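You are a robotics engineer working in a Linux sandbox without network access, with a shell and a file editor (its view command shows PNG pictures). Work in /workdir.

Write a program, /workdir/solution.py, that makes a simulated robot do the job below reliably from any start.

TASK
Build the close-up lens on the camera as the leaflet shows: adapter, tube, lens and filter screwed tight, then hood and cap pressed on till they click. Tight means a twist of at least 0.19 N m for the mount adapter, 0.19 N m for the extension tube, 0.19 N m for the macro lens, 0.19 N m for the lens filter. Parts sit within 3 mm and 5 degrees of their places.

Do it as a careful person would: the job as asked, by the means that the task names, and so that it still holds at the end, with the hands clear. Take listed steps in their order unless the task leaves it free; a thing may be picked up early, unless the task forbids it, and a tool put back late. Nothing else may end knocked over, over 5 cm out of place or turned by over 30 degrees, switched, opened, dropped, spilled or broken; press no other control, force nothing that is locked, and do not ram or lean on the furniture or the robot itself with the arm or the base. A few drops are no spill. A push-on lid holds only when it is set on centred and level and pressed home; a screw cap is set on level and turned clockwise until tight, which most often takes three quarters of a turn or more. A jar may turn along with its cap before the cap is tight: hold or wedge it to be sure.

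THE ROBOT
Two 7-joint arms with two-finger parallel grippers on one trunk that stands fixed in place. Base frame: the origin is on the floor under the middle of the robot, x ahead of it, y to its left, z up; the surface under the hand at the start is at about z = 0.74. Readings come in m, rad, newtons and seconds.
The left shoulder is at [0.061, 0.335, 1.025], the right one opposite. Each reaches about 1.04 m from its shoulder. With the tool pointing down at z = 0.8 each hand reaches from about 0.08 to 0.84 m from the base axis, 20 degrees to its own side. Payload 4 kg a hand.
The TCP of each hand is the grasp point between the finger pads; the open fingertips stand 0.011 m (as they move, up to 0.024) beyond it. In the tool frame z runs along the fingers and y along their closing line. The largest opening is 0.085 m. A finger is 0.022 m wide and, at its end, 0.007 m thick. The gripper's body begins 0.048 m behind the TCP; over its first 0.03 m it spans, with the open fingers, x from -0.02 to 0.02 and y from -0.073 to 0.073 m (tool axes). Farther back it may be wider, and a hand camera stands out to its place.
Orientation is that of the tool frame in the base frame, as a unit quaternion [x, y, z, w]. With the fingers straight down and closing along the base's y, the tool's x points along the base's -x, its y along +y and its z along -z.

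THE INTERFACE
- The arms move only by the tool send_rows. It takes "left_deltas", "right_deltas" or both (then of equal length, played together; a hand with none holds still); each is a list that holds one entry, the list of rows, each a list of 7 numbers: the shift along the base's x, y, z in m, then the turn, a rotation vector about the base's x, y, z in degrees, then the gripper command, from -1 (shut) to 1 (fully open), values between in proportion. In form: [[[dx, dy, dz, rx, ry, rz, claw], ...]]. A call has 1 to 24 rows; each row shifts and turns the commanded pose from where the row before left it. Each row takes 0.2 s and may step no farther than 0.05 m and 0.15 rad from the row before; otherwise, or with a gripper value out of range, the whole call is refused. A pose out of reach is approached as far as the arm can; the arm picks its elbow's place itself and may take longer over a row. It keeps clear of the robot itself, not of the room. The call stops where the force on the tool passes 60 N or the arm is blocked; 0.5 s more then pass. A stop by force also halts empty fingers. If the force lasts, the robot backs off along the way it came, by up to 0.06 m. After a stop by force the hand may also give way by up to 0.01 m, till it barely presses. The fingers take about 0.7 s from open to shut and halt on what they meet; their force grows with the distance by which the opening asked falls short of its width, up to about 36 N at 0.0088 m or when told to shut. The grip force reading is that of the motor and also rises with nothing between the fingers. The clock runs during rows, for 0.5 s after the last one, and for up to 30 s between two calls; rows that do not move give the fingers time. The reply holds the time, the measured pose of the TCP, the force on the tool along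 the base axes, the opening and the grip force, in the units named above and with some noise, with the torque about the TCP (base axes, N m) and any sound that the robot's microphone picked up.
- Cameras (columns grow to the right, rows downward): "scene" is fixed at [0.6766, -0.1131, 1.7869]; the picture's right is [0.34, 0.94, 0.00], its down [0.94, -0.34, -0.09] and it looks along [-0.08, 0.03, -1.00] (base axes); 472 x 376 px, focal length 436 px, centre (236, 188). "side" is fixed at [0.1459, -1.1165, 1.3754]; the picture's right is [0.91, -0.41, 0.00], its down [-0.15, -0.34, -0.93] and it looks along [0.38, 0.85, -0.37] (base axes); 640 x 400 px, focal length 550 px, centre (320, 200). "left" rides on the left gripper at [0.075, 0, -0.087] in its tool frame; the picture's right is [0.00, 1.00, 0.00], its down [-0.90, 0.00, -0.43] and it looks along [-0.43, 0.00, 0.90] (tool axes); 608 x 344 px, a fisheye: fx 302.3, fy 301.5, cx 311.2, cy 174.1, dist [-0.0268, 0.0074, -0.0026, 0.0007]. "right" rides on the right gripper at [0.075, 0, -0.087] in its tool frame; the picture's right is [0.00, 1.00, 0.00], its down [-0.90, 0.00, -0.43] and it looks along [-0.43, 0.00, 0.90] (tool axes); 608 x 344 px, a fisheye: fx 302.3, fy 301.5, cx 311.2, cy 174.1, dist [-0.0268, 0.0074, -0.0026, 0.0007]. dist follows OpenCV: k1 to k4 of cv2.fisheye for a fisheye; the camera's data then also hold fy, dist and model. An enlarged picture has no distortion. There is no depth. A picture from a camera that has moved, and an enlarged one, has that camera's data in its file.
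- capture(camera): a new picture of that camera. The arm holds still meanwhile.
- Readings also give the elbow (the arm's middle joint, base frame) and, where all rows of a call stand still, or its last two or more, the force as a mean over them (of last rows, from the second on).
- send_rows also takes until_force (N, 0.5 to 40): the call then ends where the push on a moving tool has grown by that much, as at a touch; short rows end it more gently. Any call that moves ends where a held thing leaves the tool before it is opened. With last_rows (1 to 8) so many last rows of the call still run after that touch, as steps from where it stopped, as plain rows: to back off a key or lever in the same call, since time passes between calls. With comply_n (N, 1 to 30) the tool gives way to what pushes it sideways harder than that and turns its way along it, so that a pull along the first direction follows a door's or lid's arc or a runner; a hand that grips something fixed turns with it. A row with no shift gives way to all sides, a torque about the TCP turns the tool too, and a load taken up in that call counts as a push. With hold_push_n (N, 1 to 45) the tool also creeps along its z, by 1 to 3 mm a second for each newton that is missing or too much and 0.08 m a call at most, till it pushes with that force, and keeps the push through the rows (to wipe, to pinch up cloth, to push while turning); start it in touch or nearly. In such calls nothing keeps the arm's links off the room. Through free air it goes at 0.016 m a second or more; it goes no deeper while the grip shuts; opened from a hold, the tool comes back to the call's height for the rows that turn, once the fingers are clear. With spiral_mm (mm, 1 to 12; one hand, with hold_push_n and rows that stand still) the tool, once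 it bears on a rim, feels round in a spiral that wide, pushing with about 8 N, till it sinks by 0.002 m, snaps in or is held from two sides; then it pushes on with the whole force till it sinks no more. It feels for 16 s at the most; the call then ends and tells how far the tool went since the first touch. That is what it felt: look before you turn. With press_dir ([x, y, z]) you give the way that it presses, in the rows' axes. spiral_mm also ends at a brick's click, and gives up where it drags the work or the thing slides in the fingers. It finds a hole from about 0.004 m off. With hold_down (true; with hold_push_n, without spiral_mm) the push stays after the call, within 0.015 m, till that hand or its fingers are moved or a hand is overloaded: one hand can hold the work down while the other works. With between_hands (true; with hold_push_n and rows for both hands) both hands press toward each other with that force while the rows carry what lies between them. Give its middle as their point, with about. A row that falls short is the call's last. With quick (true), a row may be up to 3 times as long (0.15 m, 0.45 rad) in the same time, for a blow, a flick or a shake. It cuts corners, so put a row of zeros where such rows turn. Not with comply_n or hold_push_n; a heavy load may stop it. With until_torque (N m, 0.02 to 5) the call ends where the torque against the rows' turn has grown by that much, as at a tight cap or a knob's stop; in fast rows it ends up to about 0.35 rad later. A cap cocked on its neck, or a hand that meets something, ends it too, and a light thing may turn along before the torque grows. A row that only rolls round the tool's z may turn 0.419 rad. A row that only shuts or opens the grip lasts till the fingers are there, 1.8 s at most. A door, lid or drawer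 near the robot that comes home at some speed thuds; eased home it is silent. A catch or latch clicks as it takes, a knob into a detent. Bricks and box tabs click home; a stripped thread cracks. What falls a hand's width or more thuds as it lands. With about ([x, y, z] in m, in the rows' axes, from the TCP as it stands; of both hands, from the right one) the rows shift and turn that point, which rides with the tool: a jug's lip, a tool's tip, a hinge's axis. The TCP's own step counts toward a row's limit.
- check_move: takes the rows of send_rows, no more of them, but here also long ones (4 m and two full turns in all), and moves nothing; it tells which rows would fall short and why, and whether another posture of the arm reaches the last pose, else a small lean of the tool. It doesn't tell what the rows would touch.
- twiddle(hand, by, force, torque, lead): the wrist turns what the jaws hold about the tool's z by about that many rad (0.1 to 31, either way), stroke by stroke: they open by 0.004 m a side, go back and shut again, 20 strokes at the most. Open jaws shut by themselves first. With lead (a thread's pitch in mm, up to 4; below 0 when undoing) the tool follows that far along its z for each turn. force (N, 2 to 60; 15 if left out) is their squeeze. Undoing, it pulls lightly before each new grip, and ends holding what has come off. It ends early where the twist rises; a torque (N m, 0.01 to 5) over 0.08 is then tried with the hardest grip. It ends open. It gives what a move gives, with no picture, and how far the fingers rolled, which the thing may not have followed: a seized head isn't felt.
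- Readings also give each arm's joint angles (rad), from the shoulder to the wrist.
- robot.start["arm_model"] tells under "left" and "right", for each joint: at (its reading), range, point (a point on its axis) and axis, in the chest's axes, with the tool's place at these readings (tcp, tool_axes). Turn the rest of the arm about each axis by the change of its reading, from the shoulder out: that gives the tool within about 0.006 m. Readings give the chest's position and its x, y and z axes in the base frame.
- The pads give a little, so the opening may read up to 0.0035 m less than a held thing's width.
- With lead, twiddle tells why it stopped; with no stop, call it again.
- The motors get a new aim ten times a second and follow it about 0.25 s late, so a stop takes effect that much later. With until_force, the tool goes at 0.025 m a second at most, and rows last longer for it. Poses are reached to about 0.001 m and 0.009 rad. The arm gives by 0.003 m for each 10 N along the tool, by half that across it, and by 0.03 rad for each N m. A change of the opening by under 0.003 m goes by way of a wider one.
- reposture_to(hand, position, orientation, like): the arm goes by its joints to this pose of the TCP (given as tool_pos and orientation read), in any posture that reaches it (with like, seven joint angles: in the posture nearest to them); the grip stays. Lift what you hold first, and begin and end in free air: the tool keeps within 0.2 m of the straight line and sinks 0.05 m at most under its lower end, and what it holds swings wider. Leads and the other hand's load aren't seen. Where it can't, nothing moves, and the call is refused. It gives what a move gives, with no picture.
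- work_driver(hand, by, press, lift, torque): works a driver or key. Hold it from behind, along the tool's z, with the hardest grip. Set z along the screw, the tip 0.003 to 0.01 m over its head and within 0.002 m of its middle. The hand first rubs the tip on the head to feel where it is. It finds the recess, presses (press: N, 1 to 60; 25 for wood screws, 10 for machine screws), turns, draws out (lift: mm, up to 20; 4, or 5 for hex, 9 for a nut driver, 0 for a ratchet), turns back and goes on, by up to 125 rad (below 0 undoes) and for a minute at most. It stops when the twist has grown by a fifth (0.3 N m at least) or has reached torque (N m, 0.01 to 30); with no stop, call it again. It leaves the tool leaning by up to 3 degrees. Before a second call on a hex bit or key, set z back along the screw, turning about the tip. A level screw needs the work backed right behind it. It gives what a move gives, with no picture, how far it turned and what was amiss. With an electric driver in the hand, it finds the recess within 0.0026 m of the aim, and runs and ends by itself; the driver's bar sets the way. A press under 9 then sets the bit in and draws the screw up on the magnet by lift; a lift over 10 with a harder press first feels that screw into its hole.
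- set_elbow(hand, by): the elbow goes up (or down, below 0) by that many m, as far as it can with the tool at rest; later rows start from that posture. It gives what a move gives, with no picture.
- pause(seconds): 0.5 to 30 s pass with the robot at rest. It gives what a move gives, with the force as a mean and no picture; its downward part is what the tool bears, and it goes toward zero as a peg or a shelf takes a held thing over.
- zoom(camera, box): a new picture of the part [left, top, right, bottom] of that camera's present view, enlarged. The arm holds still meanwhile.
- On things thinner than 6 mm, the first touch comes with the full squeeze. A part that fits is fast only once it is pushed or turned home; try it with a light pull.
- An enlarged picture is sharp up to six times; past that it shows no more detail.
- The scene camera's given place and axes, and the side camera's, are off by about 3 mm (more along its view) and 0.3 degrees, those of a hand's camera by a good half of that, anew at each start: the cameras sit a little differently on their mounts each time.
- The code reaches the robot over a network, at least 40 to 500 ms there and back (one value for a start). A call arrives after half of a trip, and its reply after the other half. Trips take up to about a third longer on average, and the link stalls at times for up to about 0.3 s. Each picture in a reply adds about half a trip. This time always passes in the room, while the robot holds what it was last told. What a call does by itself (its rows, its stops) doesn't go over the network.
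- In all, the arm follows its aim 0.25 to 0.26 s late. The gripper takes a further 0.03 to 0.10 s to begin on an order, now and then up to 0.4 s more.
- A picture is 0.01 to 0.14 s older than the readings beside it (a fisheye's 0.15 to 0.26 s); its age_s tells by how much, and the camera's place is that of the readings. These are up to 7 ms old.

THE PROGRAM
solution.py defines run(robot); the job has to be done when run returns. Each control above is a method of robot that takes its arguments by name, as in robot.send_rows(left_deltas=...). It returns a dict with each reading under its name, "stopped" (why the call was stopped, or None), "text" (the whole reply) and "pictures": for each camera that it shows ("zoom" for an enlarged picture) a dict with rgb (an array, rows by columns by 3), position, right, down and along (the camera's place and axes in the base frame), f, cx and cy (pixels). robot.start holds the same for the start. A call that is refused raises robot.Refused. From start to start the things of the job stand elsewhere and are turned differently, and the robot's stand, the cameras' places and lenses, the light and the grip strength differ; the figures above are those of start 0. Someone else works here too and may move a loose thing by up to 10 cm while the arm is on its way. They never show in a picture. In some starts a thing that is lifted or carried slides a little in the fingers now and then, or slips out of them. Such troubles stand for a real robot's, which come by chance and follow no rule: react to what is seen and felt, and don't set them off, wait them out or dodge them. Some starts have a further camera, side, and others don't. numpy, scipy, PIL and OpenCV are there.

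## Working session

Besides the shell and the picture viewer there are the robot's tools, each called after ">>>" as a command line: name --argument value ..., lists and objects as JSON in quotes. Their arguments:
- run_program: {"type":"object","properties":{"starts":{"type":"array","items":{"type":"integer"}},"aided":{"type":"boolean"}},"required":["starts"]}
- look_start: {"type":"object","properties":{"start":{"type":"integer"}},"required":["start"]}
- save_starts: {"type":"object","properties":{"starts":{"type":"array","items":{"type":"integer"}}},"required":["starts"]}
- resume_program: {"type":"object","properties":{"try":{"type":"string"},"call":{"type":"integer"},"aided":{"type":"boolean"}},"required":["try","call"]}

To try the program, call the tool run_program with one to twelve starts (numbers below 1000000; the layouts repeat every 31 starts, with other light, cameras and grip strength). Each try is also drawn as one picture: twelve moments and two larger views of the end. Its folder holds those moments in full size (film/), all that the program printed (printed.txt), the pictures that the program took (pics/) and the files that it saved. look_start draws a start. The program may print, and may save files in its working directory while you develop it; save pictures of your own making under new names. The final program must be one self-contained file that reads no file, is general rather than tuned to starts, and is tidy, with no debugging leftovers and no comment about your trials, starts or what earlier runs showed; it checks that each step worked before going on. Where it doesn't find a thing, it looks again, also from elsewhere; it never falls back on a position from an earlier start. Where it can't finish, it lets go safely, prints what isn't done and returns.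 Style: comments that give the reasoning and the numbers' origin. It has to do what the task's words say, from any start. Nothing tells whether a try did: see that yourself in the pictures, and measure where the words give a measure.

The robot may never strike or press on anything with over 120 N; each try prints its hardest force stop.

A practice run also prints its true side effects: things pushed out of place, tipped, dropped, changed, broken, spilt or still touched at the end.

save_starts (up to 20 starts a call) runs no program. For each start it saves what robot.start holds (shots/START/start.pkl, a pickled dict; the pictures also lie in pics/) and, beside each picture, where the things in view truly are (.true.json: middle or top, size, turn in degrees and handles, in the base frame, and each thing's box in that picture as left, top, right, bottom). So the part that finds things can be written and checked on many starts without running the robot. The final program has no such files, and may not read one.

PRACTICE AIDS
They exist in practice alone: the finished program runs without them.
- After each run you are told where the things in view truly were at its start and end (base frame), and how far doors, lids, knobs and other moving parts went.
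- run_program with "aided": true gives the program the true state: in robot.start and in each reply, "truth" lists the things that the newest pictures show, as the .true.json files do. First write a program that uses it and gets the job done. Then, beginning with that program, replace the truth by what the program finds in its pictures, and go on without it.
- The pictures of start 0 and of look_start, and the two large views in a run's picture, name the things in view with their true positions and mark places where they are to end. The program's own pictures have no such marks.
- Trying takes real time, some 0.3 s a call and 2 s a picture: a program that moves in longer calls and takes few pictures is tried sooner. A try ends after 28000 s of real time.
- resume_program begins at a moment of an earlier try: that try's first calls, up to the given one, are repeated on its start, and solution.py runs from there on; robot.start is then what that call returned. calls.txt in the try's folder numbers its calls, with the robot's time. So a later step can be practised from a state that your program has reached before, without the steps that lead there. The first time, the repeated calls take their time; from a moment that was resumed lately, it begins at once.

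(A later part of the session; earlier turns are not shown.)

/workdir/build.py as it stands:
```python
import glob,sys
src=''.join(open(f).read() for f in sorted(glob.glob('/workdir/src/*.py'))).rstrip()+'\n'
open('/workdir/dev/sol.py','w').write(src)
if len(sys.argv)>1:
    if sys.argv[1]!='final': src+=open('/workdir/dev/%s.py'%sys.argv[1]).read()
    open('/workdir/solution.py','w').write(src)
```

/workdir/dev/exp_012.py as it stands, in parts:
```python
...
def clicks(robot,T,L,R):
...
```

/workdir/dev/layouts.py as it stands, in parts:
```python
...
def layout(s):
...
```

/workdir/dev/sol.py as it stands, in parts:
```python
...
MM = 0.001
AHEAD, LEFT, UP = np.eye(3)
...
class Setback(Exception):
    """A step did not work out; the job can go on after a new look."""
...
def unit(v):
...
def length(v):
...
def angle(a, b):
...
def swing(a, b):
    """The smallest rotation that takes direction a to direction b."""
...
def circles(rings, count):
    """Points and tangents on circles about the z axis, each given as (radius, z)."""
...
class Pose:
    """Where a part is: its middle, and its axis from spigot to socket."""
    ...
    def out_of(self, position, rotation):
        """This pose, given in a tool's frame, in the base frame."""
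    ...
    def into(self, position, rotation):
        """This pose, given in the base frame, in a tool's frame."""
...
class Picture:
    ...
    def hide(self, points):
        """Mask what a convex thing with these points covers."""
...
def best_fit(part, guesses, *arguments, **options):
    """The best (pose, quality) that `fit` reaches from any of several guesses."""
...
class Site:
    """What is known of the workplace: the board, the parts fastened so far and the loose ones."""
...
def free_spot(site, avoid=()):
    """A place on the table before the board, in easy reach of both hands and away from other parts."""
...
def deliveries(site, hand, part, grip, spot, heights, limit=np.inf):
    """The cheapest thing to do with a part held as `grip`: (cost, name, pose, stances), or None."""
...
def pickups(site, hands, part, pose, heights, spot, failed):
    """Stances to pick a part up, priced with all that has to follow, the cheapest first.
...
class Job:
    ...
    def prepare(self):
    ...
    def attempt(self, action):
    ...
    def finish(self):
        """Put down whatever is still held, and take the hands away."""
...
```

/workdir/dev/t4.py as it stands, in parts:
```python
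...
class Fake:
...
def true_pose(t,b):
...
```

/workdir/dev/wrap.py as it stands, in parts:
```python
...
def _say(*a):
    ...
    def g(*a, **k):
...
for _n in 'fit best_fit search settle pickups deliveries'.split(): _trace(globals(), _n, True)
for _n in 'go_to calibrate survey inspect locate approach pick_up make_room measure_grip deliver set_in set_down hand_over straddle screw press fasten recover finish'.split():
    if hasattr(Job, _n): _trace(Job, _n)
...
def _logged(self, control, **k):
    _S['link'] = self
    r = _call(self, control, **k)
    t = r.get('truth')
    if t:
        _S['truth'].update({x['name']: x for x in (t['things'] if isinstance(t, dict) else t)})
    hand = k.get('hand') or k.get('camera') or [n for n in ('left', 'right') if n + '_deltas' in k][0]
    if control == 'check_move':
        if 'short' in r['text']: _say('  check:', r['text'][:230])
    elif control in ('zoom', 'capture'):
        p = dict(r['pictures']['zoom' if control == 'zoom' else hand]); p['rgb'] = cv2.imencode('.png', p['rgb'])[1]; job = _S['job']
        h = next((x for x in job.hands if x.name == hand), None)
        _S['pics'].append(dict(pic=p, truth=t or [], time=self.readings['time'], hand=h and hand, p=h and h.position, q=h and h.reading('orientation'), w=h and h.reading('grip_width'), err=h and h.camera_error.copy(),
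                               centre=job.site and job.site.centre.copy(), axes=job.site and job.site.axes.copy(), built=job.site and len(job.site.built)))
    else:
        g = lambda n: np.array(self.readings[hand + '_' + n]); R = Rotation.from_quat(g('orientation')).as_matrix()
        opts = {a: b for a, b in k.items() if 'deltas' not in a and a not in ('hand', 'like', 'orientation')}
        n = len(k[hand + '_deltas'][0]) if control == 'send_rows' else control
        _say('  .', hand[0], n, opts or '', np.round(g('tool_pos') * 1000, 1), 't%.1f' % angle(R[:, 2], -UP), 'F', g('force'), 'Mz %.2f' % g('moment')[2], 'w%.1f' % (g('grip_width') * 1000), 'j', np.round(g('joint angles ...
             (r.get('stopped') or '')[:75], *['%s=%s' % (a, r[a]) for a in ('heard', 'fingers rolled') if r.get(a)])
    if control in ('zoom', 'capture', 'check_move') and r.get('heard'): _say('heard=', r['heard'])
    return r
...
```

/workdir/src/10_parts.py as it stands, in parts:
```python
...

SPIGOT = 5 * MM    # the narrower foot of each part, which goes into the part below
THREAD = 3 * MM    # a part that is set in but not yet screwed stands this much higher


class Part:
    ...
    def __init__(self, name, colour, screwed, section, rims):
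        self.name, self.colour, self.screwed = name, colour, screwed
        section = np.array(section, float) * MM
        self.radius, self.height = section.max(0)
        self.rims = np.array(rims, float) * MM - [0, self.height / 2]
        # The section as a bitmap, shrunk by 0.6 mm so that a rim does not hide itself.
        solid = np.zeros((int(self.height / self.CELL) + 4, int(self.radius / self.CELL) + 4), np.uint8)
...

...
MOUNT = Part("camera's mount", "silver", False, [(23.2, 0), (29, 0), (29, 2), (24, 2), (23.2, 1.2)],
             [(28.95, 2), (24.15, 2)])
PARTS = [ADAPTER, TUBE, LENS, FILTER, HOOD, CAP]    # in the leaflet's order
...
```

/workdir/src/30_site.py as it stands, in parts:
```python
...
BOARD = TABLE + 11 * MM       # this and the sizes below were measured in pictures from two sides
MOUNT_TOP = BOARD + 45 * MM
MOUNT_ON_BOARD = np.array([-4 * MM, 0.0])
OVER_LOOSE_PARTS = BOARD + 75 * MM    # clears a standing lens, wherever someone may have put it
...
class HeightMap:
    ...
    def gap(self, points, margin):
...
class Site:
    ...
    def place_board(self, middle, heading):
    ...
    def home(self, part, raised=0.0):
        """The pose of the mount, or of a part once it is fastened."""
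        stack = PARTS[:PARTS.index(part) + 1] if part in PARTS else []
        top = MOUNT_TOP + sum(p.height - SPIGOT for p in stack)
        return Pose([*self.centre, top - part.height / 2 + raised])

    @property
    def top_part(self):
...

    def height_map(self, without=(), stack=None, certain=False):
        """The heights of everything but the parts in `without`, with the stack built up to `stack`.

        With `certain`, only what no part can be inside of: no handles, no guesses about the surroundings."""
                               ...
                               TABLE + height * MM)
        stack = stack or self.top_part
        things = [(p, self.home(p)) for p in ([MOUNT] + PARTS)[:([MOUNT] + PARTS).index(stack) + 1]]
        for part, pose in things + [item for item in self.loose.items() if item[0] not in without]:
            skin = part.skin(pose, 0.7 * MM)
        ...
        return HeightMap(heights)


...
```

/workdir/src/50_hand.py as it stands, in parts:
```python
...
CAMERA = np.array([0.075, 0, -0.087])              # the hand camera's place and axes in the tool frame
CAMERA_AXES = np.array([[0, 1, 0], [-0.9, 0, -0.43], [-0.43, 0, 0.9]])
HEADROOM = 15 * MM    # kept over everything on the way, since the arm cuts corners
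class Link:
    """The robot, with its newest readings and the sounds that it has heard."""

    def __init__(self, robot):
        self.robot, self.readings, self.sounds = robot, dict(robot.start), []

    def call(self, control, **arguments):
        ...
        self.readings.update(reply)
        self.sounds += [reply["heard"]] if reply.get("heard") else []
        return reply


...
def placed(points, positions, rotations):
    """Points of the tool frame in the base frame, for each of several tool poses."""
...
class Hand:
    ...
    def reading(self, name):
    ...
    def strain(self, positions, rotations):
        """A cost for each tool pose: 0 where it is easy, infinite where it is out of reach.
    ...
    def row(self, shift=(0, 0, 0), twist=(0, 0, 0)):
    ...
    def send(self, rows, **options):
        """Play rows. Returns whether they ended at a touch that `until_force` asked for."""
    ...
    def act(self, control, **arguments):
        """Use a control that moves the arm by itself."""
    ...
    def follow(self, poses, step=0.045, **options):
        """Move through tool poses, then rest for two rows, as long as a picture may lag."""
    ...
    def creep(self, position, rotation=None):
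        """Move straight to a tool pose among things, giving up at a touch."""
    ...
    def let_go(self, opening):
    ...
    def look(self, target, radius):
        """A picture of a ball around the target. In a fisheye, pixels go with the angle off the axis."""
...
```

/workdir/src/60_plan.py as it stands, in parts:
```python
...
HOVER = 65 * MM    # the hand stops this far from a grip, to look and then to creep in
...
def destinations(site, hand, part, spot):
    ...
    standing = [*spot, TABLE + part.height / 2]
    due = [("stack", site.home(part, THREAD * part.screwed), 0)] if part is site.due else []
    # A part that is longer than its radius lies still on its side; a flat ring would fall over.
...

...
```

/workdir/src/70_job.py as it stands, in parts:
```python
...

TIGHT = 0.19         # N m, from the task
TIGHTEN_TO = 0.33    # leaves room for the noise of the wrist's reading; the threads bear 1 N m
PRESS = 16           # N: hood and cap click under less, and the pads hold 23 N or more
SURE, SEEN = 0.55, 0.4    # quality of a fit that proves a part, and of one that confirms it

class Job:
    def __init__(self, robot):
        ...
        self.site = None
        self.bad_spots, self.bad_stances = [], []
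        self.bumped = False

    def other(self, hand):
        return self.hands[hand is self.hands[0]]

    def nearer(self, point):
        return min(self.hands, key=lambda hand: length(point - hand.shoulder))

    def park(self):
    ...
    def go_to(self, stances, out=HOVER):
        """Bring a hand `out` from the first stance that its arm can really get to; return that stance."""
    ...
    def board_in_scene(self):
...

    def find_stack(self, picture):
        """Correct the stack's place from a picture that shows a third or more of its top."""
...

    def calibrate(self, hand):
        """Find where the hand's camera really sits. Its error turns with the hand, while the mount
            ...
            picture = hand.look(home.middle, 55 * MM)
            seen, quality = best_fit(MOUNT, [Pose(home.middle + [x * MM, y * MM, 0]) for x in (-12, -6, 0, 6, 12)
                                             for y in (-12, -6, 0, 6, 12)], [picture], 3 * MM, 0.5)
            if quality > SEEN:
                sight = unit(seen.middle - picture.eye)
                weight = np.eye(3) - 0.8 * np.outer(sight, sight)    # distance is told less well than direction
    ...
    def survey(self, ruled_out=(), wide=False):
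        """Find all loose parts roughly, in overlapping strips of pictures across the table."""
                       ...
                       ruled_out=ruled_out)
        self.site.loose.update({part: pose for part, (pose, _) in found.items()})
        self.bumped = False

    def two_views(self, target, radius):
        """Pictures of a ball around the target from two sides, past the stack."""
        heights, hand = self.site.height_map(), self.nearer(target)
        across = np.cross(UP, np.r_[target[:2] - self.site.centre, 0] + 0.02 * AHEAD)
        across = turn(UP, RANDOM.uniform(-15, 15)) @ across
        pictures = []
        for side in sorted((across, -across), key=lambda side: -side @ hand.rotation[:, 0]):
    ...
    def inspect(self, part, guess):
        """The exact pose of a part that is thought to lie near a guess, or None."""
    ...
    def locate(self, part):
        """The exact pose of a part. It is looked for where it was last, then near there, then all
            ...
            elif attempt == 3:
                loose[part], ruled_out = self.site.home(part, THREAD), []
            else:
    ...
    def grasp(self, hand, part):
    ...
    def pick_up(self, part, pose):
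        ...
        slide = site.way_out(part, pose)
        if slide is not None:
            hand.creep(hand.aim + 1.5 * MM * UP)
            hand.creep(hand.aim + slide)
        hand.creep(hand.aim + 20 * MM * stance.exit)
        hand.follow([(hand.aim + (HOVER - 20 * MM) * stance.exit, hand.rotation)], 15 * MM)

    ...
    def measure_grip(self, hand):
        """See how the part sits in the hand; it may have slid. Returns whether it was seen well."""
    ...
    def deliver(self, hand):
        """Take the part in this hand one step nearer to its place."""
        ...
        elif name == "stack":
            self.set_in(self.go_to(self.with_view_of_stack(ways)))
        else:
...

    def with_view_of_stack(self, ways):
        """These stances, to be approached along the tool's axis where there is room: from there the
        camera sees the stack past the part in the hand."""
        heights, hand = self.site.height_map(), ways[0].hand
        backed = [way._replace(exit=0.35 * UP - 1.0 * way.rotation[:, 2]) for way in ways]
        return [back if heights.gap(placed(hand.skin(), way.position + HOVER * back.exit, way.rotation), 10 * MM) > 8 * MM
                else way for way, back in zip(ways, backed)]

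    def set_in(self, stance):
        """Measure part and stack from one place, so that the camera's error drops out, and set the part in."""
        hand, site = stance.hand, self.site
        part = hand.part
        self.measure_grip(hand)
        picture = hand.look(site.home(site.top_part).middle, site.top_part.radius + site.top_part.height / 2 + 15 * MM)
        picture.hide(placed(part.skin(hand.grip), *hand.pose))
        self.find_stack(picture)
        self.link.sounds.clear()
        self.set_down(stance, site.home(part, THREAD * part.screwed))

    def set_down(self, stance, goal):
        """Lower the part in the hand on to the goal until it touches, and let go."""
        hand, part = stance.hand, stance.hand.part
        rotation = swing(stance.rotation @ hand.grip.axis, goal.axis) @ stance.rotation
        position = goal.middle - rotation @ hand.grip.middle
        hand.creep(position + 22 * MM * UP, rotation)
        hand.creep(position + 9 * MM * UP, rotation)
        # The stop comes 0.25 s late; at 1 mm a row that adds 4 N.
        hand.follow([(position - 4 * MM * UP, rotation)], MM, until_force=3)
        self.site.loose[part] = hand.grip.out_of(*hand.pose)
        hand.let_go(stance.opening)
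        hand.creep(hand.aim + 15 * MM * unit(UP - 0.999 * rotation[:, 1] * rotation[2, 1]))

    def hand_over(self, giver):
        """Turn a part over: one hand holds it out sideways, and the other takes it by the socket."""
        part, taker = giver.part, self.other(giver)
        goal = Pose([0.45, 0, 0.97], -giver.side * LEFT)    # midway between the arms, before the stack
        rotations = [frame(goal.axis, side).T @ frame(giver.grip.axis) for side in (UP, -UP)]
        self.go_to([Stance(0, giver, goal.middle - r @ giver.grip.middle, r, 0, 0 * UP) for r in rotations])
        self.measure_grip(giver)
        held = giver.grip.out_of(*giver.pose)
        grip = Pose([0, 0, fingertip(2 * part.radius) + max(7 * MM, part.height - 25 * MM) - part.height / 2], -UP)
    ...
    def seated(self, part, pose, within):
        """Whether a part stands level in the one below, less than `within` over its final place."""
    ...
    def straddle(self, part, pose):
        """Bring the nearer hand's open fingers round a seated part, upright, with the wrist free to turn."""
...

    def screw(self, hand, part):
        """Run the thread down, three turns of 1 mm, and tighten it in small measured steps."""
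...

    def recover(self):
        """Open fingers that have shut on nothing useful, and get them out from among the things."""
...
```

```bash
cd /workdir && grep -v go_to runs/014_start62/log.txt | grep -v " \. [lr] " | grep -v "= settle\|= search\|> inspect\|= inspect\|> measure_grip\|= measure_grip\|approach"| cut -c1-200 | sed -n 12,110p; grep -h "the .* left\|stopped" runs/014_start62/log.txt | grep -v "as much as" | cut -c1-260
```

```text
  55.9  camera_error [-0.715 -0.893 -1.144] centre [644.938 -69.848] [0.65, -0.07, 0.761]
  55.9  > locate  adapter
  55.9   > survey  []
 140.9          cap (749.2 -159.6 757.9 tilt 1.0 az -129) 0.71 TRUE [ 750 -160  758] tilt 0
 140.9          filter (573.2 40.1 756.9 tilt 1.2 az 25) 0.70 TRUE [573  40 757] tilt 0
 140.9          tube (654.3 174.6 767.3 tilt 0.3 az -59) 0.71 TRUE [654 175 767] tilt 0
 140.9          lens (668.3 -252.8 782.2 tilt 0.5 az 151) 0.77 TRUE [ 669 -253  782] tilt 0
 140.9          hood (756.5 -76.5 767.3 tilt 0.2 az 132) 0.64 TRUE [758 -77 766] tilt 0
 140.9          adapter (540.4 -139.8 759.5 tilt 0.5 az -22) 0.67 TRUE [ 541 -140  760] tilt 0
 188.1          adapter (540.1 -139.7 760.2 tilt 0.2 az 67) 0.82 TRUE [ 541 -140  760] tilt 0
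 188.1    = fit adapter (540.1 -139.7 760.2 tilt 0.2 az 67) [pic21, pic22] 0.0015 3 -> ((540.1 -139.7 760.2 tilt 0.1 az 123) 0.8184) TRUE [ 541 -140  760] tilt 0 
 188.1  = locate -> (540.1 -139.7 760.2 tilt 0.1 az 123) TRUE [ 541 -140  760] tilt 0 71s
 188.1  > pick_up  adapter (540.1 -139.7 760.2 tilt 0.1 az 123)
 188.1   = pickups  [left, right] adapter (540.1 -139.7 760.2 tilt 0.1 az 123)  [0.409 0.   ] [] -> [40: St(right c1.1 p[ 540 -140  778] tilt0 roll72 o74)] TRUE [ 541 -140  760] tilt 0 
 204.1    = fit adapter (540.1 -139.7 760.2 tilt 0.1 az 123) [pic23] [0.002, 0.002, 0.0003] 1 -> ((540.2 -139.7 760.3 tilt 0.2 az -92) 0.8906) TRUE [ 541 -140  760] tilt 0 
 209.9    = fit adapter (540.2 -139.7 760.3 tilt 0.2 az -92) [pic24] [0.002, 0.002, 0.0003] 1 -> ((540.0 -139.7 760.3 tilt 0.2 az -56) 0.8293) TRUE [ 541 -140  760] tilt 0 
 221.0  ! pick_up Setback('the mount adapter slipped out of the right hand')
 221.0  > recover 
 223.9  > locate  adapter
 223.9   > survey  []
 273.0          cap (749.3 -159.9 758.0 tilt 1.2 az -140) 0.71 TRUE [ 750 -160  758] tilt 0
 273.0          filter (573.0 40.1 756.5 tilt 10.2 az 166) 0.71 TRUE [573  40 757] tilt 0
 273.0          tube (654.0 174.7 767.1 tilt 0.3 az -30) 0.71 TRUE [654 175 767] tilt 0
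 273.0          lens (668.3 -252.9 782.6 tilt 0.7 az 171) 0.77 TRUE [ 669 -253  782] tilt 0
 273.0          hood (758.0 -77.2 765.6 tilt 0.3 az -178) 0.69 TRUE [758 -77 766] tilt 0
 273.0          adapter (541.5 -136.3 759.4 tilt 0.7 az 8) 0.65 TRUE [ 542 -136  760] tilt 0
 319.3          adapter (541.2 -135.9 760.8 tilt 0.5 az -105) 0.77 TRUE [ 542 -136  760] tilt 0
 319.3    = fit adapter (541.2 -135.9 760.8 tilt 0.5 az -105) [pic37, pic38] 0.0015 3 -> ((541.2 -136.0 760.8 tilt 0.4 az -103) 0.7404) TRUE [ 542 -136  760] tilt 0 
 319.3  = locate -> (541.2 -136.0 760.8 tilt 0.4 az -103) TRUE [ 542 -136  760] tilt 0 43s
 319.3  > pick_up  adapter (541.2 -136.0 760.8 tilt 0.4 az -103)
 319.3   = pickups  [left, right] adapter (541.2 -136.0 760.8 tilt 0.4 az -103)  [0.409 0.   ] [] -> [40: St(right c1.2 p[ 541 -136  778] tilt0 roll131 o74)] TRUE [ 542 -136  760] tilt 0 
 331.5    = fit adapter (541.2 -136.0 760.8 tilt 0.4 az -103) [pic39] [0.002, 0.002, 0.0003] 1 -> ((540.8 -135.8 760.5 tilt 0.2 az -136) 0.9002) TRUE [ 542 -136  760] tilt 0 
 337.2    = fit adapter (540.8 -135.8 760.5 tilt 0.2 az -136) [pic40] [0.002, 0.002, 0.0003] 1 -> ((540.8 -135.8 760.1 tilt 0.2 az -140) 0.8684) TRUE [ 542 -136  760] tilt 0 
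 348.1  > deliver  right
 348.1    = fit adapter (540.6 -135.6 824.6 tilt 0.4 az -141) [pic41] 0.002 4 -> ((540.1 -135.6 824.6 tilt 0.4 az -50) 0.8533) TRUE [ 541 -136  825] tilt 0 
 348.1   = deliveries  right adapter (0.5 -1.2 18.3 tilt 179.7 az 96) [ 0.454 -0.04 ]  -> (0.01563 stack (644.9 -69.8 803.5 tilt 0.0 az 0) [30: St(right c0.0 p[644 -71 822] tilt0 roll204 o74)]) TRUE [
 354.8   > set_in  St(right c0.0 p[644 -71 822] tilt0 roll204 o74)
 354.8     = fit adapter (644.6 -69.5 890.9 tilt 0.3 az -163) [pic42] 0.002 4 -> ((643.6 -70.3 891.6 tilt 0.2 az 161) 0.886) TRUE [645 -71 892] tilt 0 
 354.8    = fit mount (644.9 -69.8 795.0 tilt 0.0 az 0) [pic43] [0.002, 0.002, 0.0004] 0.5 -> ((644.8 -70.0 795.0 tilt 0.2 az 131) 0.536)  
 354.8    > set_down  St(right c0.0 p[644 -71 822] tilt0 roll204 o74) (644.8 -70.0 803.5 tilt 0.0 az 0)
 372.8  > locate  adapter
 388.0          adapter (644.3 -70.7 803.6 tilt 0.3 az 38) 0.83 TRUE [645 -71 804] tilt 0
 388.0    = fit adapter (644.3 -70.7 803.6 tilt 0.3 az 39) [pic44, pic45] 0.0015 3 -> ((644.3 -70.7 803.7 tilt 0.4 az 37) 0.8033) TRUE [645 -71 804] tilt 0 
 388.0  = locate -> (644.3 -70.7 803.7 tilt 0.4 az 37) TRUE [645 -71 804] tilt 0 4s
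 388.0  > fasten  adapter (644.3 -70.7 803.7 tilt 0.4 az 37)
 388.0   > straddle  adapter (644.3 -70.7 803.7 tilt 0.4 az 37)
 400.9     = fit adapter (644.3 -70.7 803.7 tilt 0.4 az 37) [pic46] [0.002, 0.002, 0.0003] 1 -> ((644.3 -70.5 803.7 tilt 0.4 az 176) 0.9099) TRUE [645 -71 804] tilt 0 
 405.8     = fit adapter (644.3 -70.5 803.7 tilt 0.4 az 176) [pic47] [0.002, 0.002, 0.0003] 1 -> ((644.4 -70.5 803.4 tilt 0.5 az -165) 0.7926) TRUE [645 -71 804] tilt 0 
 409.2   = straddle -> right TRUE [645 -71 804] tilt 0 
 409.2   > screw  right adapter
 511.8   > locate  adapter
 525.9           adapter (644.6 -69.3 800.3 tilt 0.1 az 84) 0.84 TRUE [646 -69 801] tilt 0
 525.9     = fit adapter (644.6 -69.3 800.3 tilt 0.1 az 84) [pic48, pic49] 0.0015 3 -> ((644.6 -69.3 800.4 tilt 0.2 az 59) 0.8032) TRUE [646 -69 801] tilt 0 
 525.9   = locate -> (644.6 -69.3 800.4 tilt 0.2 az 59) TRUE [646 -69 801] tilt 0 5s
 525.9  > locate  tube
 554.9          tube (653.9 175.4 767.3 tilt 0.2 az 84) 0.74 TRUE [654 175 767] tilt 0
 554.9    = fit tube (653.9 175.4 767.3 tilt 0.2 az 85) [pic50, pic51] 0.0015 3 -> ((653.9 175.4 767.2 tilt 0.0 az 17) 0.7084) TRUE [654 175 767] tilt 0 
 554.9  = locate -> (653.9 175.4 767.2 tilt 0.0 az 17) TRUE [654 175 767] tilt 0 8s
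 554.9  > pick_up  tube (653.9 175.4 767.2 tilt 0.0 az 17)
 554.9   = pickups  [left, right] tube (653.9 175.4 767.2 tilt 0.0 az 17)  [ 0.454 -0.04 ] [] -> [70: St(left c1.5 p[653 178 782] tilt7 roll117 o68)] TRUE [654 175 767] tilt 0 2s
 571.3    = fit tube (653.9 175.4 767.2 tilt 0.0 az 17) [pic52] [0.002, 0.002, 0.0003] 1 -> ((653.7 175.4 767.0 tilt 0.1 az 176) 0.8288) TRUE [654 175 767] tilt 0 
 577.0    = fit tube (653.7 175.4 767.0 tilt 0.1 az 176) [pic53] [0.002, 0.002, 0.0003] 1 -> ((653.7 175.6 767.0 tilt 0.2 az 166) 0.7915) TRUE [654 175 767] tilt 0 
 585.7  > deliver  left
 585.7    = fit tube (652.8 175.7 831.4 tilt 0.3 az -169) [pic54] 0.002 4 -> ((653.3 175.4 831.4 tilt 0.6 az -127) 0.8962) TRUE [653 175 832] tilt 1 
 585.7   = deliveries  left tube (1.0 0.0 16.0 tilt 172.9 az 3) [ 0.454 -0.04 ]  -> (0.4717 stack (644.6 -69.3 824.5 tilt 0.0 az 0) [15: St(left c0.5 p[642 -68 840] tilt7 roll184 o68)]) TRUE [653 175 
 591.2  ! deliver Setback('the extension tube slipped out of the left hand')
 591.2  > recover 
 591.2  > locate  tube
 591.2   > survey  []
 634.2          cap (748.9 -159.8 758.9 tilt 0.9 az 175) 0.71 TRUE [ 750 -160  758] tilt 0
 634.2          filter (572.6 40.4 754.4 tilt 4.6 az -143) 0.64 TRUE [573  40 757] tilt 0
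 634.2          tube (601.2 111.4 776.8 tilt 89.9 az -150) 0.59 TRUE [601 112 776] tilt 90
 634.2          lens (668.5 -253.1 782.1 tilt 0.9 az 147) 0.77 TRUE [ 669 -253  782] tilt 0
 634.2          hood (757.4 -77.1 766.4 tilt 0.3 az -172) 0.66 TRUE [758 -77 766] tilt 0
 686.5          tube (600.8 111.7 775.8 tilt 89.7 az -150) 0.66 TRUE [601 112 776] tilt 90
 686.5    = fit tube (600.8 111.7 775.8 tilt 89.7 az -150) [pic67, pic68] 0.0015 3 -> ((600.8 111.7 775.8 tilt 89.7 az -150) 0.6734) TRUE [601 112 776] tilt 90 
 686.5  = locate -> (600.8 111.7 775.8 tilt 89.7 az -150) TRUE [601 112 776] tilt 90 34s
 686.5  > pick_up  tube (600.8 111.7 775.8 tilt 89.7 az -150)
 686.5   = pickups  [left, right] tube (600.8 111.7 775.8 tilt 89.7 az -150)  [ 0.454 -0.04 ] [] -> [66: St(left c5.2 p[591 106 788] tilt30 roll109 o68)] TRUE [601 112 776] tilt 90 7s
 708.6    = fit tube (600.8 111.7 775.8 tilt 89.7 az -150) [pic69] [0.002, 0.002, 0.0003] 1 -> ((601.7 112.6 776.0 tilt 89.8 az -150) 0.804) TRUE [601 112 776] tilt 90 
 714.4    = fit tube (601.7 112.6 776.0 tilt 89.8 az -150) [pic70] [0.002, 0.002, 0.0003] 1 -> ((602.0 112.8 775.9 tilt 89.7 az -150) 0.8869) TRUE [601 112 776] tilt 90 
 723.8  > deliver  left
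 723.8    = fit tube (602.2 112.7 840.9 tilt 89.7 az -150) [pic71] 0.002 4 -> ((601.8 111.6 838.4 tilt 88.5 az -154) 0.2077) TRUE [601 113 828] tilt 90 
 723.8    = best_fit tube [(601.8 111.6 838.4 tilt 88.5 az -154)..28] [pic71] 0.003 8 -> ((601.8 113.6 827.3 tilt 89.7 az -150) 0.851) TRUE [601 113 828] tilt 90 3s
 723.8   = deliveries  left tube (2.4 0.4 28.1 tilt 120.0 az 0) [ 0.454 -0.04 ]  -> (3.002 stack (644.6 -69.3 824.5 tilt 0.0 az 0) [9: St(left c3.0 p[650 -44 836] tilt60 roll59 o68)]) TRUE [601 113 82
 735.1   > set_in  St(left c3.0 p[650 -44 836] tilt60 roll59 o68)
 735.1     = fit tube (654.8 -14.2 879.1 tilt 0.0 az 74) [pic72] 0.002 4 -> ((654.7 -14.6 880.8 tilt 0.2 az -73) 0.7783) TRUE [655 -14 880] tilt 0 
 735.1     = best_fit tube [(654.7 -14.6 880.8 tilt 0.2 az -73)..28] [pic72] 0.003 8 -> ((654.7 -14.7 880.7 tilt 0.4 az -41) 0.794) TRUE [655 -14 880] tilt 0 4s
 735.1    = fit adapter (644.6 -69.3 800.5 tilt 0.0 az 0) [pic73] [0.002, 0.002, 0.0004] 0.5 -> ((644.6 -69.3 800.5 tilt 0.0 az 0) 0) TRUE [646 -69 801] tilt 0 
 735.1    = best_fit adapter [(639.6 -74.3 800.5 tilt 0.0 az 0)..9] [pic73] [0.0025, 0.0025, 0.0004] 0.5 -> ((639.6 -74.3 800.5 tilt 0.0 az 0) 0) TRUE [646 -69 801] tilt 0 
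 735.1   ! set_in Setback('the mount adapter is not to be seen at its place')
 735.1  ! deliver Setback('the mount adapter is not to be seen at its place')
 735.1  > recover 
 735.1  > deliver  left
 735.1    = fit tube (654.7 -14.7 880.7 tilt 0.4 az -41) [pic74] 0.002 4 -> ((654.7 -14.5 880.8 tilt 0.2 az -68) 0.7608) TRUE [655 -14 880] tilt 0 
 735.1   = deliveries  left tube (4.1 0.5 27.5 tilt 119.8 az 0) [ 0.454 -0.04 ]  -> (3.012 stack (644.6 -69.3 824.5 tilt 0.0 az 0) [9: St(left c3.0 p[650 -44 835] tilt60 roll58 o68)]) TRUE [655 -14 88
 747.2   > set_in  St(left c3.0 p[650 -44 835] tilt60 roll58 o68)
 747.2     = fit tube (654.8 -13.8 879.6 tilt 0.2 az 90) [pic75] 0.002 4 -> ((655.0 -14.0 879.2 tilt 0.2 az 84) 0.7726) TRUE [655 -13 879] tilt 0 
 747.2    = fit adapter (644.6 -69.3 800.5 tilt 0.0 az 0) [pic76] [0.002, 0.002, 0.0004] 0.5 -> ((644.6 -69.3 800.5 tilt 0.0 az 0) 0) TRUE [646 -69 801] tilt 0 
 221.0     . r 5  [ 540.7 -139.   842.9] t0.4 F [0.4 0.3 0.2] Mz 0.02 w0.0 j [ 0.9 -1.   1.2  1.3] stopped in row 5 (right hand): the held thing left the tool; the commanded 
 591.2      . l 10  [640.1   3.5 904.7] t6.8 F [-0.7 -1.4  1.2] Mz 0.03 w0.1 j [0.9 0.1 1.2 0.3] stopped in row 8 (left hand): the held thing left the tool; the commanded p
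 591.2   ! go_to Setback('the extension tube slipped out of the left hand')
 591.2  ! deliver Setback('the extension tube slipped out of the left hand')
```

```bash
cd /workdir
python3 - <<'EOF'
def sub(f,a,b):
    s=open(f).read(); assert s.count(a)==1,(f,a,s.count(a)); open(f,'w').write(s.replace(a,b))
P='src/10_parts.py'
sub(P,'''SPIGOT = 5 * MM    # the narrower foot of each part, which goes into the part below
THREAD = 3 * MM    # a part that is set in but not yet screwed stands this much higher
''','''SPIGOT = 5 * MM    # the narrower foot of each part, which goes into the part below
PITCH = 1 * MM     # of all the threads; each takes three turns
''')
sub(P,'''        self.name, self.colour, self.screwed = name, colour, screwed
''','''        self.name, self.colour, self.screwed = name, colour, screwed
        self.proud = 3 * PITCH if screwed else 1.3 * MM    # how much higher it stands till it is fastened
''')
S='src/30_site.py'
sub(S,'''MOUNT_TOP = BOARD + 45 * MM
''','''STACK_TOPS = dict(zip([MOUNT] + PARTS, BOARD + MM * np.array([45, 59.2, 87.2, 145.6, 154.5, 180.3, 189.3])))
''')
sub(S,'''        stack = PARTS[:PARTS.index(part) + 1] if part in PARTS else []
        top = MOUNT_TOP + sum(p.height - SPIGOT for p in stack)
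        return Pose([*self.centre, top - part.height / 2 + raised])
''','''        return Pose([*self.centre, STACK_TOPS[part] - part.height / 2 + raised])
''')
sub(S,'''    def height_map(self, without=(), stack=None, certain=False):
        """The heights of everything but the parts in `without`, with the stack built up to `stack`.
''','''    def in_the_way(self):
        """The loose parts that lie where the fingers need room to work on the stack."""
        skins = {part: part.skin(pose) for part, pose in self.loose.items() if part is not self.due}
        return [part for part, skin in skins.items() if (
            (length(skin[:, :2] - self.centre) < 50 * MM) & (skin[:, 2] > STACK_TOPS[self.top_part])).any()]

    def height_map(self, without=(), certain=False):
        """The heights of everything but the parts in `without`.
''')
sub(S,'''        stack = stack or self.top_part
        things = [(p, self.home(p)) for p in ([MOUNT] + PARTS)[:([MOUNT] + PARTS).index(stack) + 1]]
''','''        things = [(part, self.home(part)) for part in [MOUNT] + self.built]
''')
sub('src/60_plan.py','site.home(part, THREAD * part.screwed)','site.home(part, part.proud)')
H='src/50_hand.py'
sub(H,'''    """The robot, with its newest readings and the sounds that it has heard."""

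    def __init__(self, robot):
        self.robot, self.readings, self.sounds = robot, dict(robot.start), []
''','''    """The robot with its newest readings."""

    def __init__(self, robot):
        self.robot, self.readings = robot, dict(robot.start)
        self.latched = 0    # hood and cap each snap as they take, and pop as they let go
''')
sub(H,'''        self.sounds += [reply["heard"]] if reply.get("heard") else []
''','''        heard = str(reply.get("heard"))
        self.latched += heard.count("snap") - heard.count("pop")
''')
J='src/70_job.py'
sub(J,'''TIGHT = 0.19         # N m, from the task
TIGHTEN_TO = 0.33    # leaves room for the noise of the wrist's reading; the threads bear 1 N m
PRESS = 16           # N: hood and cap click under less, and the pads hold 23 N or more
''','''TIGHT = 0.19           # N m, from the task
TWIST_NOISE = 0.025    # N m, the scatter of the wrist's reading
PRESSES = 12, 18, 24   # N: hood and cap mostly click under the first, and the pads slide soon after the last
''')
sub(J,'''        self.bad_spots, self.bad_stances = [], []
        self.bumped = False
''','''        self.bad_spots, self.bad_stances = [], []
        self.bumped = False           # something is not where it was thought to be
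        self.stack_checked = False    # the stack has just been found anew by a free hand
        self.badly_set = False        # the part that is due sits on the stack, loose, but won't fasten
''')
sub(J,'''        return min(self.hands, key=lambda hand: length(point - hand.shoulder))
''','''        """The free hand that is nearer to a point."""
        return min(self.hands, key=lambda hand: (bool(hand.part), length(point - hand.shoulder)))
''')
s=open(J).read()
a=s.index('    def find_stack(self, picture):'); b=s.index('    def calibrate(self, hand):')
s=s[:a]+'''    def stack_in(self, pictures, within, shift):
        """The pose of the stack's top part in pictures, if it is `within` of its place, or None."""
        top = self.site.top_part
        home, offsets = self.site.home(top), np.arange(-within, within + MM, 6 * MM)
        pose, quality = best_fit(top, [Pose(home.middle + [x, y, 0]) for x in offsets for y in offsets],
                                 pictures, shift, 0.5)
        return pose if quality > SEEN else None

    def find_stack_anew(self):
        """The board is not fixed, so it may have been moved: look for it, then for the stack on it."""
        site = self.site
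        site.place_board(*self.board_in_scene())
        pose = self.stack_in(self.two_views(site.home(site.top_part).middle, 60 * MM), 12 * MM, [3 * MM, 3 * MM, MM])
        if not pose:
            raise Setback(f"the {site.top_part.name} is not to be seen at its place")
        site.centre, self.stack_checked = pose.middle[:2], True

'''+s[b:]
open(J,'w').write(s)
sub(J,'''            seen, quality = best_fit(MOUNT, [Pose(home.middle + [x * MM, y * MM, 0]) for x in (-12, -6, 0, 6, 12)
                                             for y in (-12, -6, 0, 6, 12)], [picture], 3 * MM, 0.5)
            if quality > SEEN:
''','''            seen = self.stack_in([picture], 12 * MM, 3 * MM)
            if seen:
''')
sub(J,'''        self.site.loose.update({part: pose for part, (pose, _) in found.items()})
        self.bumped = False
''','''        self.site.loose.update({part: pose for part, (pose, _) in found.items()})
        self.bumped = False
        # A doubtful find would stand in the way of later plans, so it gets a closer look at once.
        for part, (pose, quality) in found.items():
            if quality < 0.5 and part is not self.site.due:
                self.site.loose[part] = self.inspect(part, pose)
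                if not self.site.loose[part]:
                    del self.site.loose[part]
''')
sub(J,'self.site.home(part, THREAD), []','self.site.home(part, part.proud), []')
sub(J,'''        if slide is not None:
            hand.creep(hand.aim + 1.5 * MM * UP)
            hand.creep(hand.aim + slide)
        hand.creep(hand.aim + 20 * MM * stance.exit)
''','''        try:
            for shift in ([] if slide is None else [1.5 * MM * UP, slide]) + [20 * MM * stance.exit]:
                hand.creep(hand.aim + shift)
        except Bump:    # it is caught on something, and must not be dragged along
            site.loose[part] = hand.grip.out_of(*hand.pose)
            self.bad_stances.append(stance)
            hand.let_go(stance.opening)
            raise
        self.badly_set = False
''')
s=open(J).read()
a=s.index('    def with_view_of_stack(self, ways):'); b=s.index('    def hand_over(self, giver):')
s=s[:a]+'''    def with_view_of_stack(self, ways):
        """These stances, each to be approached from where the camera sees the stack's top rim past the
        fingers and the part in them."""
        hand, heights, top = ways[0].hand, self.site.height_map(), self.site.top_part
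        rim = self.site.home(top).middle + circles([(top.radius, top.height / 2)], 24)[0]
        exits = np.r_[[UP], circles([(0.5, 1), (1.1, 1), (1.6, 0.8)], 8)[0]]
        skin = hand.skin()
        screens = unit(skin[skin[:, 2] > -48 * MM] - CAMERA)
        for way in ways:
            positions = way.position + HOVER * exits
            sights = unit((rim - positions[:, None]) @ way.rotation - CAMERA)
            right, down, along = np.moveaxis(sights @ CAMERA_AXES.T, 2, 0)
            seen = ((sights @ screens.T).max(2) < np.cos(0.06)) & (np.hypot(right / 1.5, down) < 0.5 * along)
            path = np.linspace(positions, way.position + 22 * MM * UP, 5)
            gaps = heights.gap(placed(skin, path, way.rotation), 5 * MM)
            cost = (10 * (0.8 - np.minimum(seen.mean(1), 0.8)) + length(exits) + hand.strain(positions, way.rotation)
                    + 100 * ((gaps[0] < HEADROOM) | (gaps.min(0) < 5 * MM)))
            yield way._replace(exit=exits[cost.argmin()])

    def set_in(self, stance):
        """Measure part and stack from one place, so that the camera's error drops out, and set the part in."""
        hand, site = stance.hand, self.site
        part, top = hand.part, site.top_part
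        self.measure_grip(hand)
        picture = hand.look(site.home(top).middle, top.radius + top.height / 2 + 15 * MM)
        picture.hide(placed(part.skin(hand.grip), *hand.pose))
        seen = self.stack_in([picture], 0, [2 * MM, 2 * MM, 0.4 * MM])
        if seen:
            site.centre = seen.middle[:2]
        elif not self.stack_checked:
            self.find_stack_anew()
            return
        self.stack_checked = False
        self.set_down(stance, site.home(part, part.proud), tries=3)

    def set_down(self, stance, goal, tries=1):
        """Lower the part in the hand on to the goal until it touches, and let go. A socket leaves 0.6 mm
        of play and a move may miss by more; the part then stops 2 mm early, on the rim."""
        hand, part = stance.hand, stance.hand.part
        rotation = swing(stance.rotation @ hand.grip.axis, goal.axis) @ stance.rotation
        position = goal.middle - rotation @ hand.grip.middle
        hand.creep(position + 22 * MM * UP, rotation)
        for _ in range(tries):
            hand.creep(position + 8 * MM * UP, rotation)
            # The stop comes 0.25 s late; at 1 mm a row that adds 4 N.
            hand.follow([(position - 4 * MM * UP, rotation)], MM, until_force=3)
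            if hand.position[2] < position[2] + 1.4 * MM:
                break
        self.site.loose[part] = hand.grip.out_of(*hand.pose)
        hand.let_go(stance.opening)
        hand.creep(hand.aim + 15 * MM * unit(UP - 0.999 * rotation[:, 1] * rotation[2, 1]))

'''+s[b:]
a=s.index('    def screw(self, hand, part):'); b=s.index('    def recover(self):')
s=s[:a]+'''    def screw(self, hand, part, pose):
        """Run the thread down, and tighten it in small measured steps."""
        rolled = 0.0
        for _ in range(2):    # a call does 16 of the 19 rad at most
            reply = hand.act("twiddle", by=16, force=15, torque=0.25, lead=PITCH / MM)
            rolled += float(reply.get("fingers rolled", 0))
            hand.opening = 2 * part.radius + 14 * MM
            if reply["stopped"]:
                break
        if "twist" not in (reply["stopped"] or ""):
            self.badly_set = not reply["stopped"]
            raise Setback(f"the {part.name} has not come tight: {reply['stopped'] or 'it turns freely'}")
        if pose.middle[2] - PITCH * rolled / (2 * np.pi) > self.site.home(part).middle[2] + 1.6 * MM:
            hand.act("twiddle", by=-rolled - 1, force=15, lead=-PITCH / MM)
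            self.badly_set = True
            raise Setback(f"the {part.name} jammed in its thread and was undone")
        self.grasp(hand, part)
        # At the thread's end the twist grows by 0.02 N m a degree; the pads slip at 0.3 N m or more.
        twists = []
        for _ in range(25):
            hand.send([hand.row(twist=-2 * UP)] + [hand.row()] * 3)
            twists = twists[-3:] + [hand.reading("moment")[2]]
            if np.mean(twists) > TIGHT + 4 * TWIST_NOISE / np.sqrt(len(twists)):
                return
        raise Setback(f"the {part.name} took only {np.mean(twists):.2f} N m")

    def clicked(self, part):
        return not part.screwed and self.link.latched > sum(not below.screwed for below in self.site.built)

    def press(self, hand, part, _):
        """Press the part home till it clicks. It is not pulled at, since a few newtons undo the latch."""
        self.grasp(hand, part)
        for force in PRESSES:
            hand.send([hand.row()] * 6, hold_push_n=force)
            if self.clicked(part):
                return
        self.badly_set = True
        raise Setback(f"the {part.name} has not clicked in")

    def fasten(self, part, pose):
        """Screw or press a seated part home, and see that it stands at its final height."""
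        if not self.clicked(part):    # the touch that sets a lid in may be enough
            hand = self.straddle(part, pose)
            try:
                (self.screw if part.screwed else self.press)(hand, part, pose)
            finally:
                hand.let_go(2 * part.radius + 14 * MM)
            hand.creep(hand.aim + 15 * MM * UP)
            pose = self.locate(part)
        if not (self.seated(part, pose, 1.5 * MM) and (part.screwed or self.clicked(part))):
            raise Setback(f"the {part.name} is not all the way down")
        self.site.built.append(part)
        self.site.centre = self.site.loose.pop(part).middle[:2]

    # The whole

    def step(self, part):
        """Do the next thing that brings a part nearer to being fastened."""
        holder = next((hand for hand in self.hands if hand.part), None)
        if holder:
            self.deliver(holder)
            return
        if self.bumped:
            self.survey()
        pose = self.locate(part)
        for other in self.site.in_the_way():
            self.locate(other)
            if other in self.site.in_the_way():
                self.pick_up(other, self.site.loose[other])
                return
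        if self.seated(part, pose, part.proud + 1.8 * MM) and not self.badly_set:
            self.fasten(part, pose)
        else:
            self.pick_up(part, pose)

'''+s[b:]
s=s.replace("self.set_in(self.go_to(self.with_view_of_stack(ways)))","self.set_in(self.go_to(list(self.with_view_of_stack(ways))))")
open(J,'w').write(s)
W='dev/wrap.py'
sub(W,"'go_to calibrate survey","'go_to find_stack_anew calibrate survey")
sub(W,"""             (r.get('stopped') or '')[:75],""","""             'd', np.round((g('tool_pos') - _aim) * 1000, 1) if _aim is not None else '', (r.get('stopped') or '')[:75],""")
sub(W,"""    _S['link'] = self
""","""    _S['link'] = self
    _aim = next((h.aim + np.sum(k[h.name + '_deltas'][0], 0)[:3] for h in _S['job'].hands if h.name + '_deltas' in k), None) if control == 'send_rows' else None
""")
EOF
grep -n "THREAD\|MOUNT_TOP\|sounds\|find_stack(" src/*.py; python3 build.py wrap; grep -n "fingers rolled" runs/012_start31/log.txt | head -2; grep -B6 -A3 pop runs/012_start31/log.txt | cut -c1-220
```

```text
     [] ([0.573, 0.043, 0.793], 86.0, 0, [0.786, 0.8]) ([0.574, 0.043, 0.774], 84.0, 0, [0.759, 0.79])
press24 t 90.0 p [0.5749 0.0432 0.8233] tilt 0.32 yaw -0.1 F [-1.5 -1.  22. ] M [-0.15  0.18  0.01] w 0.0309 gf 2.9 j7 2.058 stop None
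     [] ([0.574, 0.044, 0.793], 86.0, 0, [0.786, 0.8]) ([0.574, 0.044, 0.774], 84.0, 0, [0.759, 0.79])
press28 t 91.4 p [0.5755 0.0437 0.8232] tilt 0.26 yaw -0.1 F [-3.2 -2.8 28.6] M [-0.29  0.2   0.  ] w 0.0314 gf 4.1 j7 2.059 stop None
     [] ([0.574, 0.044, 0.793], 86.0, 0, [0.786, 0.8]) ([0.575, 0.044, 0.774], 84.0, 0, [0.759, 0.79])
press33 t 92.9 p [0.576  0.0441 0.8231] tilt 0.36 yaw -0.1 F [-3.5 -1.7 32.9] M [-0.33  0.25 -0.01] w 0.0314 gf 4.1 j7 2.059 stop None
     ['heard: pop'] ([0.575, 0.044, 0.793], 86.0, 0, [0.786, 0.8]) ([0.575, 0.044, 0.774], 84.0, 0, [0.758, 0.79])
([0.575, 0.045, 0.793], 86.0, 0, [0.786, 0.8]) ([0.575, 0.044, 0.774], 84.0, 0, [0.759, 0.79])
```

```bash
cd /workdir && free -m && cp dev/wrap.py dev/wrap_flip.py && cat >> dev/wrap_flip.py <<'EOF'

# harness: in starts 1 and 2, lay each part down inverted and let the program turn it upright again
_build = Job.build
def _holder(job): return next((h for h in job.hands if h.part), None)
def _flip_build(job):
    n = int(_os.getcwd().split('start')[-1])
    if n not in (1, 2): return _build(job)
    job.prepare()
    for part in (PARTS if n == 1 else PARTS[::-1]):
        try:
            job.site.due = part
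            job.pick_up(part, job.locate(part)); hand = _holder(job); job.measure_grip(hand)
            if angle(hand.grip.axis, -UP) > 25:
                job.site.due = None; job.deliver(hand); job.site.due = part
                job.pick_up(part, job.locate(part)); hand = _holder(job); job.measure_grip(hand)
            hand.grip = Pose(hand.grip.middle, -hand.grip.axis)
            job.measure_grip = lambda h: True
            job.hand_over(hand); job.site.due = None; job.deliver(_holder(job)); del job.measure_grip
            _say('FLIPPED', part); job.site.due = part
            for _ in range(5):
                job.attempt(lambda: job.step(part)); hand = _holder(job)
                if hand and angle(hand.grip.axis, -UP) < 70: break
            job.site.due = None; job.deliver(hand); _say('RESTORED', part, job.locate(part))
        except Setback as e:
            print('harness', part, e); job.__dict__.pop('measure_grip', None); job.attempt(job.recover); job.finish()
Job.build = _flip_build
EOF
python3 build.py wrap_flip && cat > dev/t7.py <<'EOF'
# offline check of with_view_of_stack
from dv import *
EOF
cat dev/t4.py | head -40
```

```text
               total        used        free      shared  buff/cache   available
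Mem:            3987         280        3805          13          50        3706
Swap:              0           0           0
# planner over all layouts, with truth poses (axis guessed from the board's edge)
from dv import *
from layouts import layout
import multiprocessing as mp
class Fake:
    def __init__(s,n): s.start=pickle.load(open(f'/workdir/shots/{n}/start.pkl','rb'))
def true_pose(t,b):
    c=np.array(t['centre']); d=c[:2]-b[:2]; tl=np.radians(t['tilt'])
    o=np.array([np.sign(d[0]),0,0.]) if abs(d[0])-.12>abs(d[1])-.3 else np.array([0,np.sign(d[1]),0.])
    return Pose(c,np.cos(tl)*UP+np.sin(tl)*o)
def one(n):
    th=layout(n); b=np.array(th['lens parts board']['centre']); site=Site(b[:2],0.); link=Link(Fake(n)); hands=[Hand(link,k) for k in('left','right')]
    site.loose={p:true_pose(th[p.name],b) for p in PARTS}; out='%2d'%n
    for part in PARTS:
        site.due=part; pose=site.loose.pop(part); out+=' |'+part.name.split()[1][:3]
        for k in range(3):
            t0=time.time(); H=site.height_map(); spot=free_spot(site); W=pickups(site,hands,part,pose,H,spot,[])
            if not W: out+=' NONE'; break
            w=W[0]; g=pose.into(w.position,w.rotation); d=deliveries(site,w.hand,part,g,spot,H)
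            out+=' %s%.1f t%d a%d o%d>%s(%.0fs)'%(w.hand.name[0],w.cost,angle(w.rotation[:,2],-UP),np.degrees(np.arctan2(g.axis[0],-g.axis[2])),round((w.opening-2*part.radius)*1000),d[1][0],time.time()-t0)
            if d[1]!='table': break
            pose=d[2]
        site.built.append(part)
    return out
if __name__=='__main__':
    with mp.Pool(2) as pool:
        for r in pool.imap(one,[int(a) for a in sys.argv[1:]] or range(31)): print(r,flush=True)
```

```bash
cd /workdir && cat > dev/t7.py <<'EOF'
# offline check of with_view_of_stack: render-free, reports chosen exit
from t4 import *
def one(n):
    th=layout(n); b=np.array(th['lens parts board']['centre']); job=Job(Fake(n)); site=job.site=Site(b[:2],0.)
    site.loose={p:true_pose(th[p.name],b) for p in PARTS}; out='%2d'%n
    for part in PARTS:
        site.due=part; pose=site.loose.pop(part); out+='\n   '+part.name.split()[1][:3]
        for k in range(3):
            H=site.height_map(); spot=free_spot(site); W=pickups(site,job.hands,part,pose,H,spot,[])
            if not W: out+=' NONE'; break
            w=W[0]; g=pose.into(w.position,w.rotation); d=deliveries(site,w.hand,part,g,spot,H)
            out+=' %s%.1f t%d a%d >%s'%(w.hand.name[0],w.cost,angle(w.rotation[:,2],-UP),np.degrees(np.arctan2(g.axis[0],-g.axis[2])),d[1][0])
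            if d[1]=='stack':
                w.hand.part,w.hand.grip=part,g; t=time.time(); V=list(job.with_view_of_stack(d[3])); w.hand.part=None
                out+=' exit(tool) %s %s %.1fs'%((V[0].exit@V[0].rotation*65).round(),(V[0].exit*65).round(),time.time()-t)
            if d[1]!='table': break
            pose=d[2]
        site.built.append(part)
    return out
for n in (9,26): print(one(n))
EOF
cd dev && python3 t7.py
```

```text
 9
   ada r1.1 t0 a0 >s exit(tool) [-27. -66. -65.] [-27.  66.  65.] 0.6s
   tub l1.9 t2 a-22 >s exit(tool) [-24.  -0. -60.] [ 0.  0. 65.] 0.4s
   len r4.9 t11 a70 >s exit(tool) [ 30.  88. -70.] [ 96. -40.  52.] 0.2s
   fil r2.2 t0 a0 >s exit(tool) [-30. -12. -65.] [-30.  12.  65.] 0.6s
   hoo l2.3 t14 a14 >s exit(tool) [-27. -57. -74.] [27. 66. 65.] 0.4s
   cap r4.8 t3 a21 >s exit(tool) [-37. -27. -85.] [-66.  27.  65.] 0.5s
26
   ada l2.7 t20 a7 >s exit(tool) [-19. -66. -68.] [-27.  66.  65.] 0.6s
   tub l3.3 t4 a29 >s exit(tool) [-29.  -3. -92.] [27. 66. 65.] 0.5s
   len r12.1 t20 a-109 >t r5.0 t50 a40 >s exit(tool) [ -40.  -40. -102.] [-40. -96.  52.] 0.4s
   fil l3.7 t10 a-6 >s exit(tool) [-40.  -4. -61.] [30. 12. 65.] 0.7s
   hoo l0.7 t0 a0 >s exit(tool) [-30. -12. -65.] [-30.  12.  65.] 0.6s
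   cap l2.8 t0 a0 >s exit(tool) [-27. -66. -65.] [-27.  66.  65.] 0.6s
```

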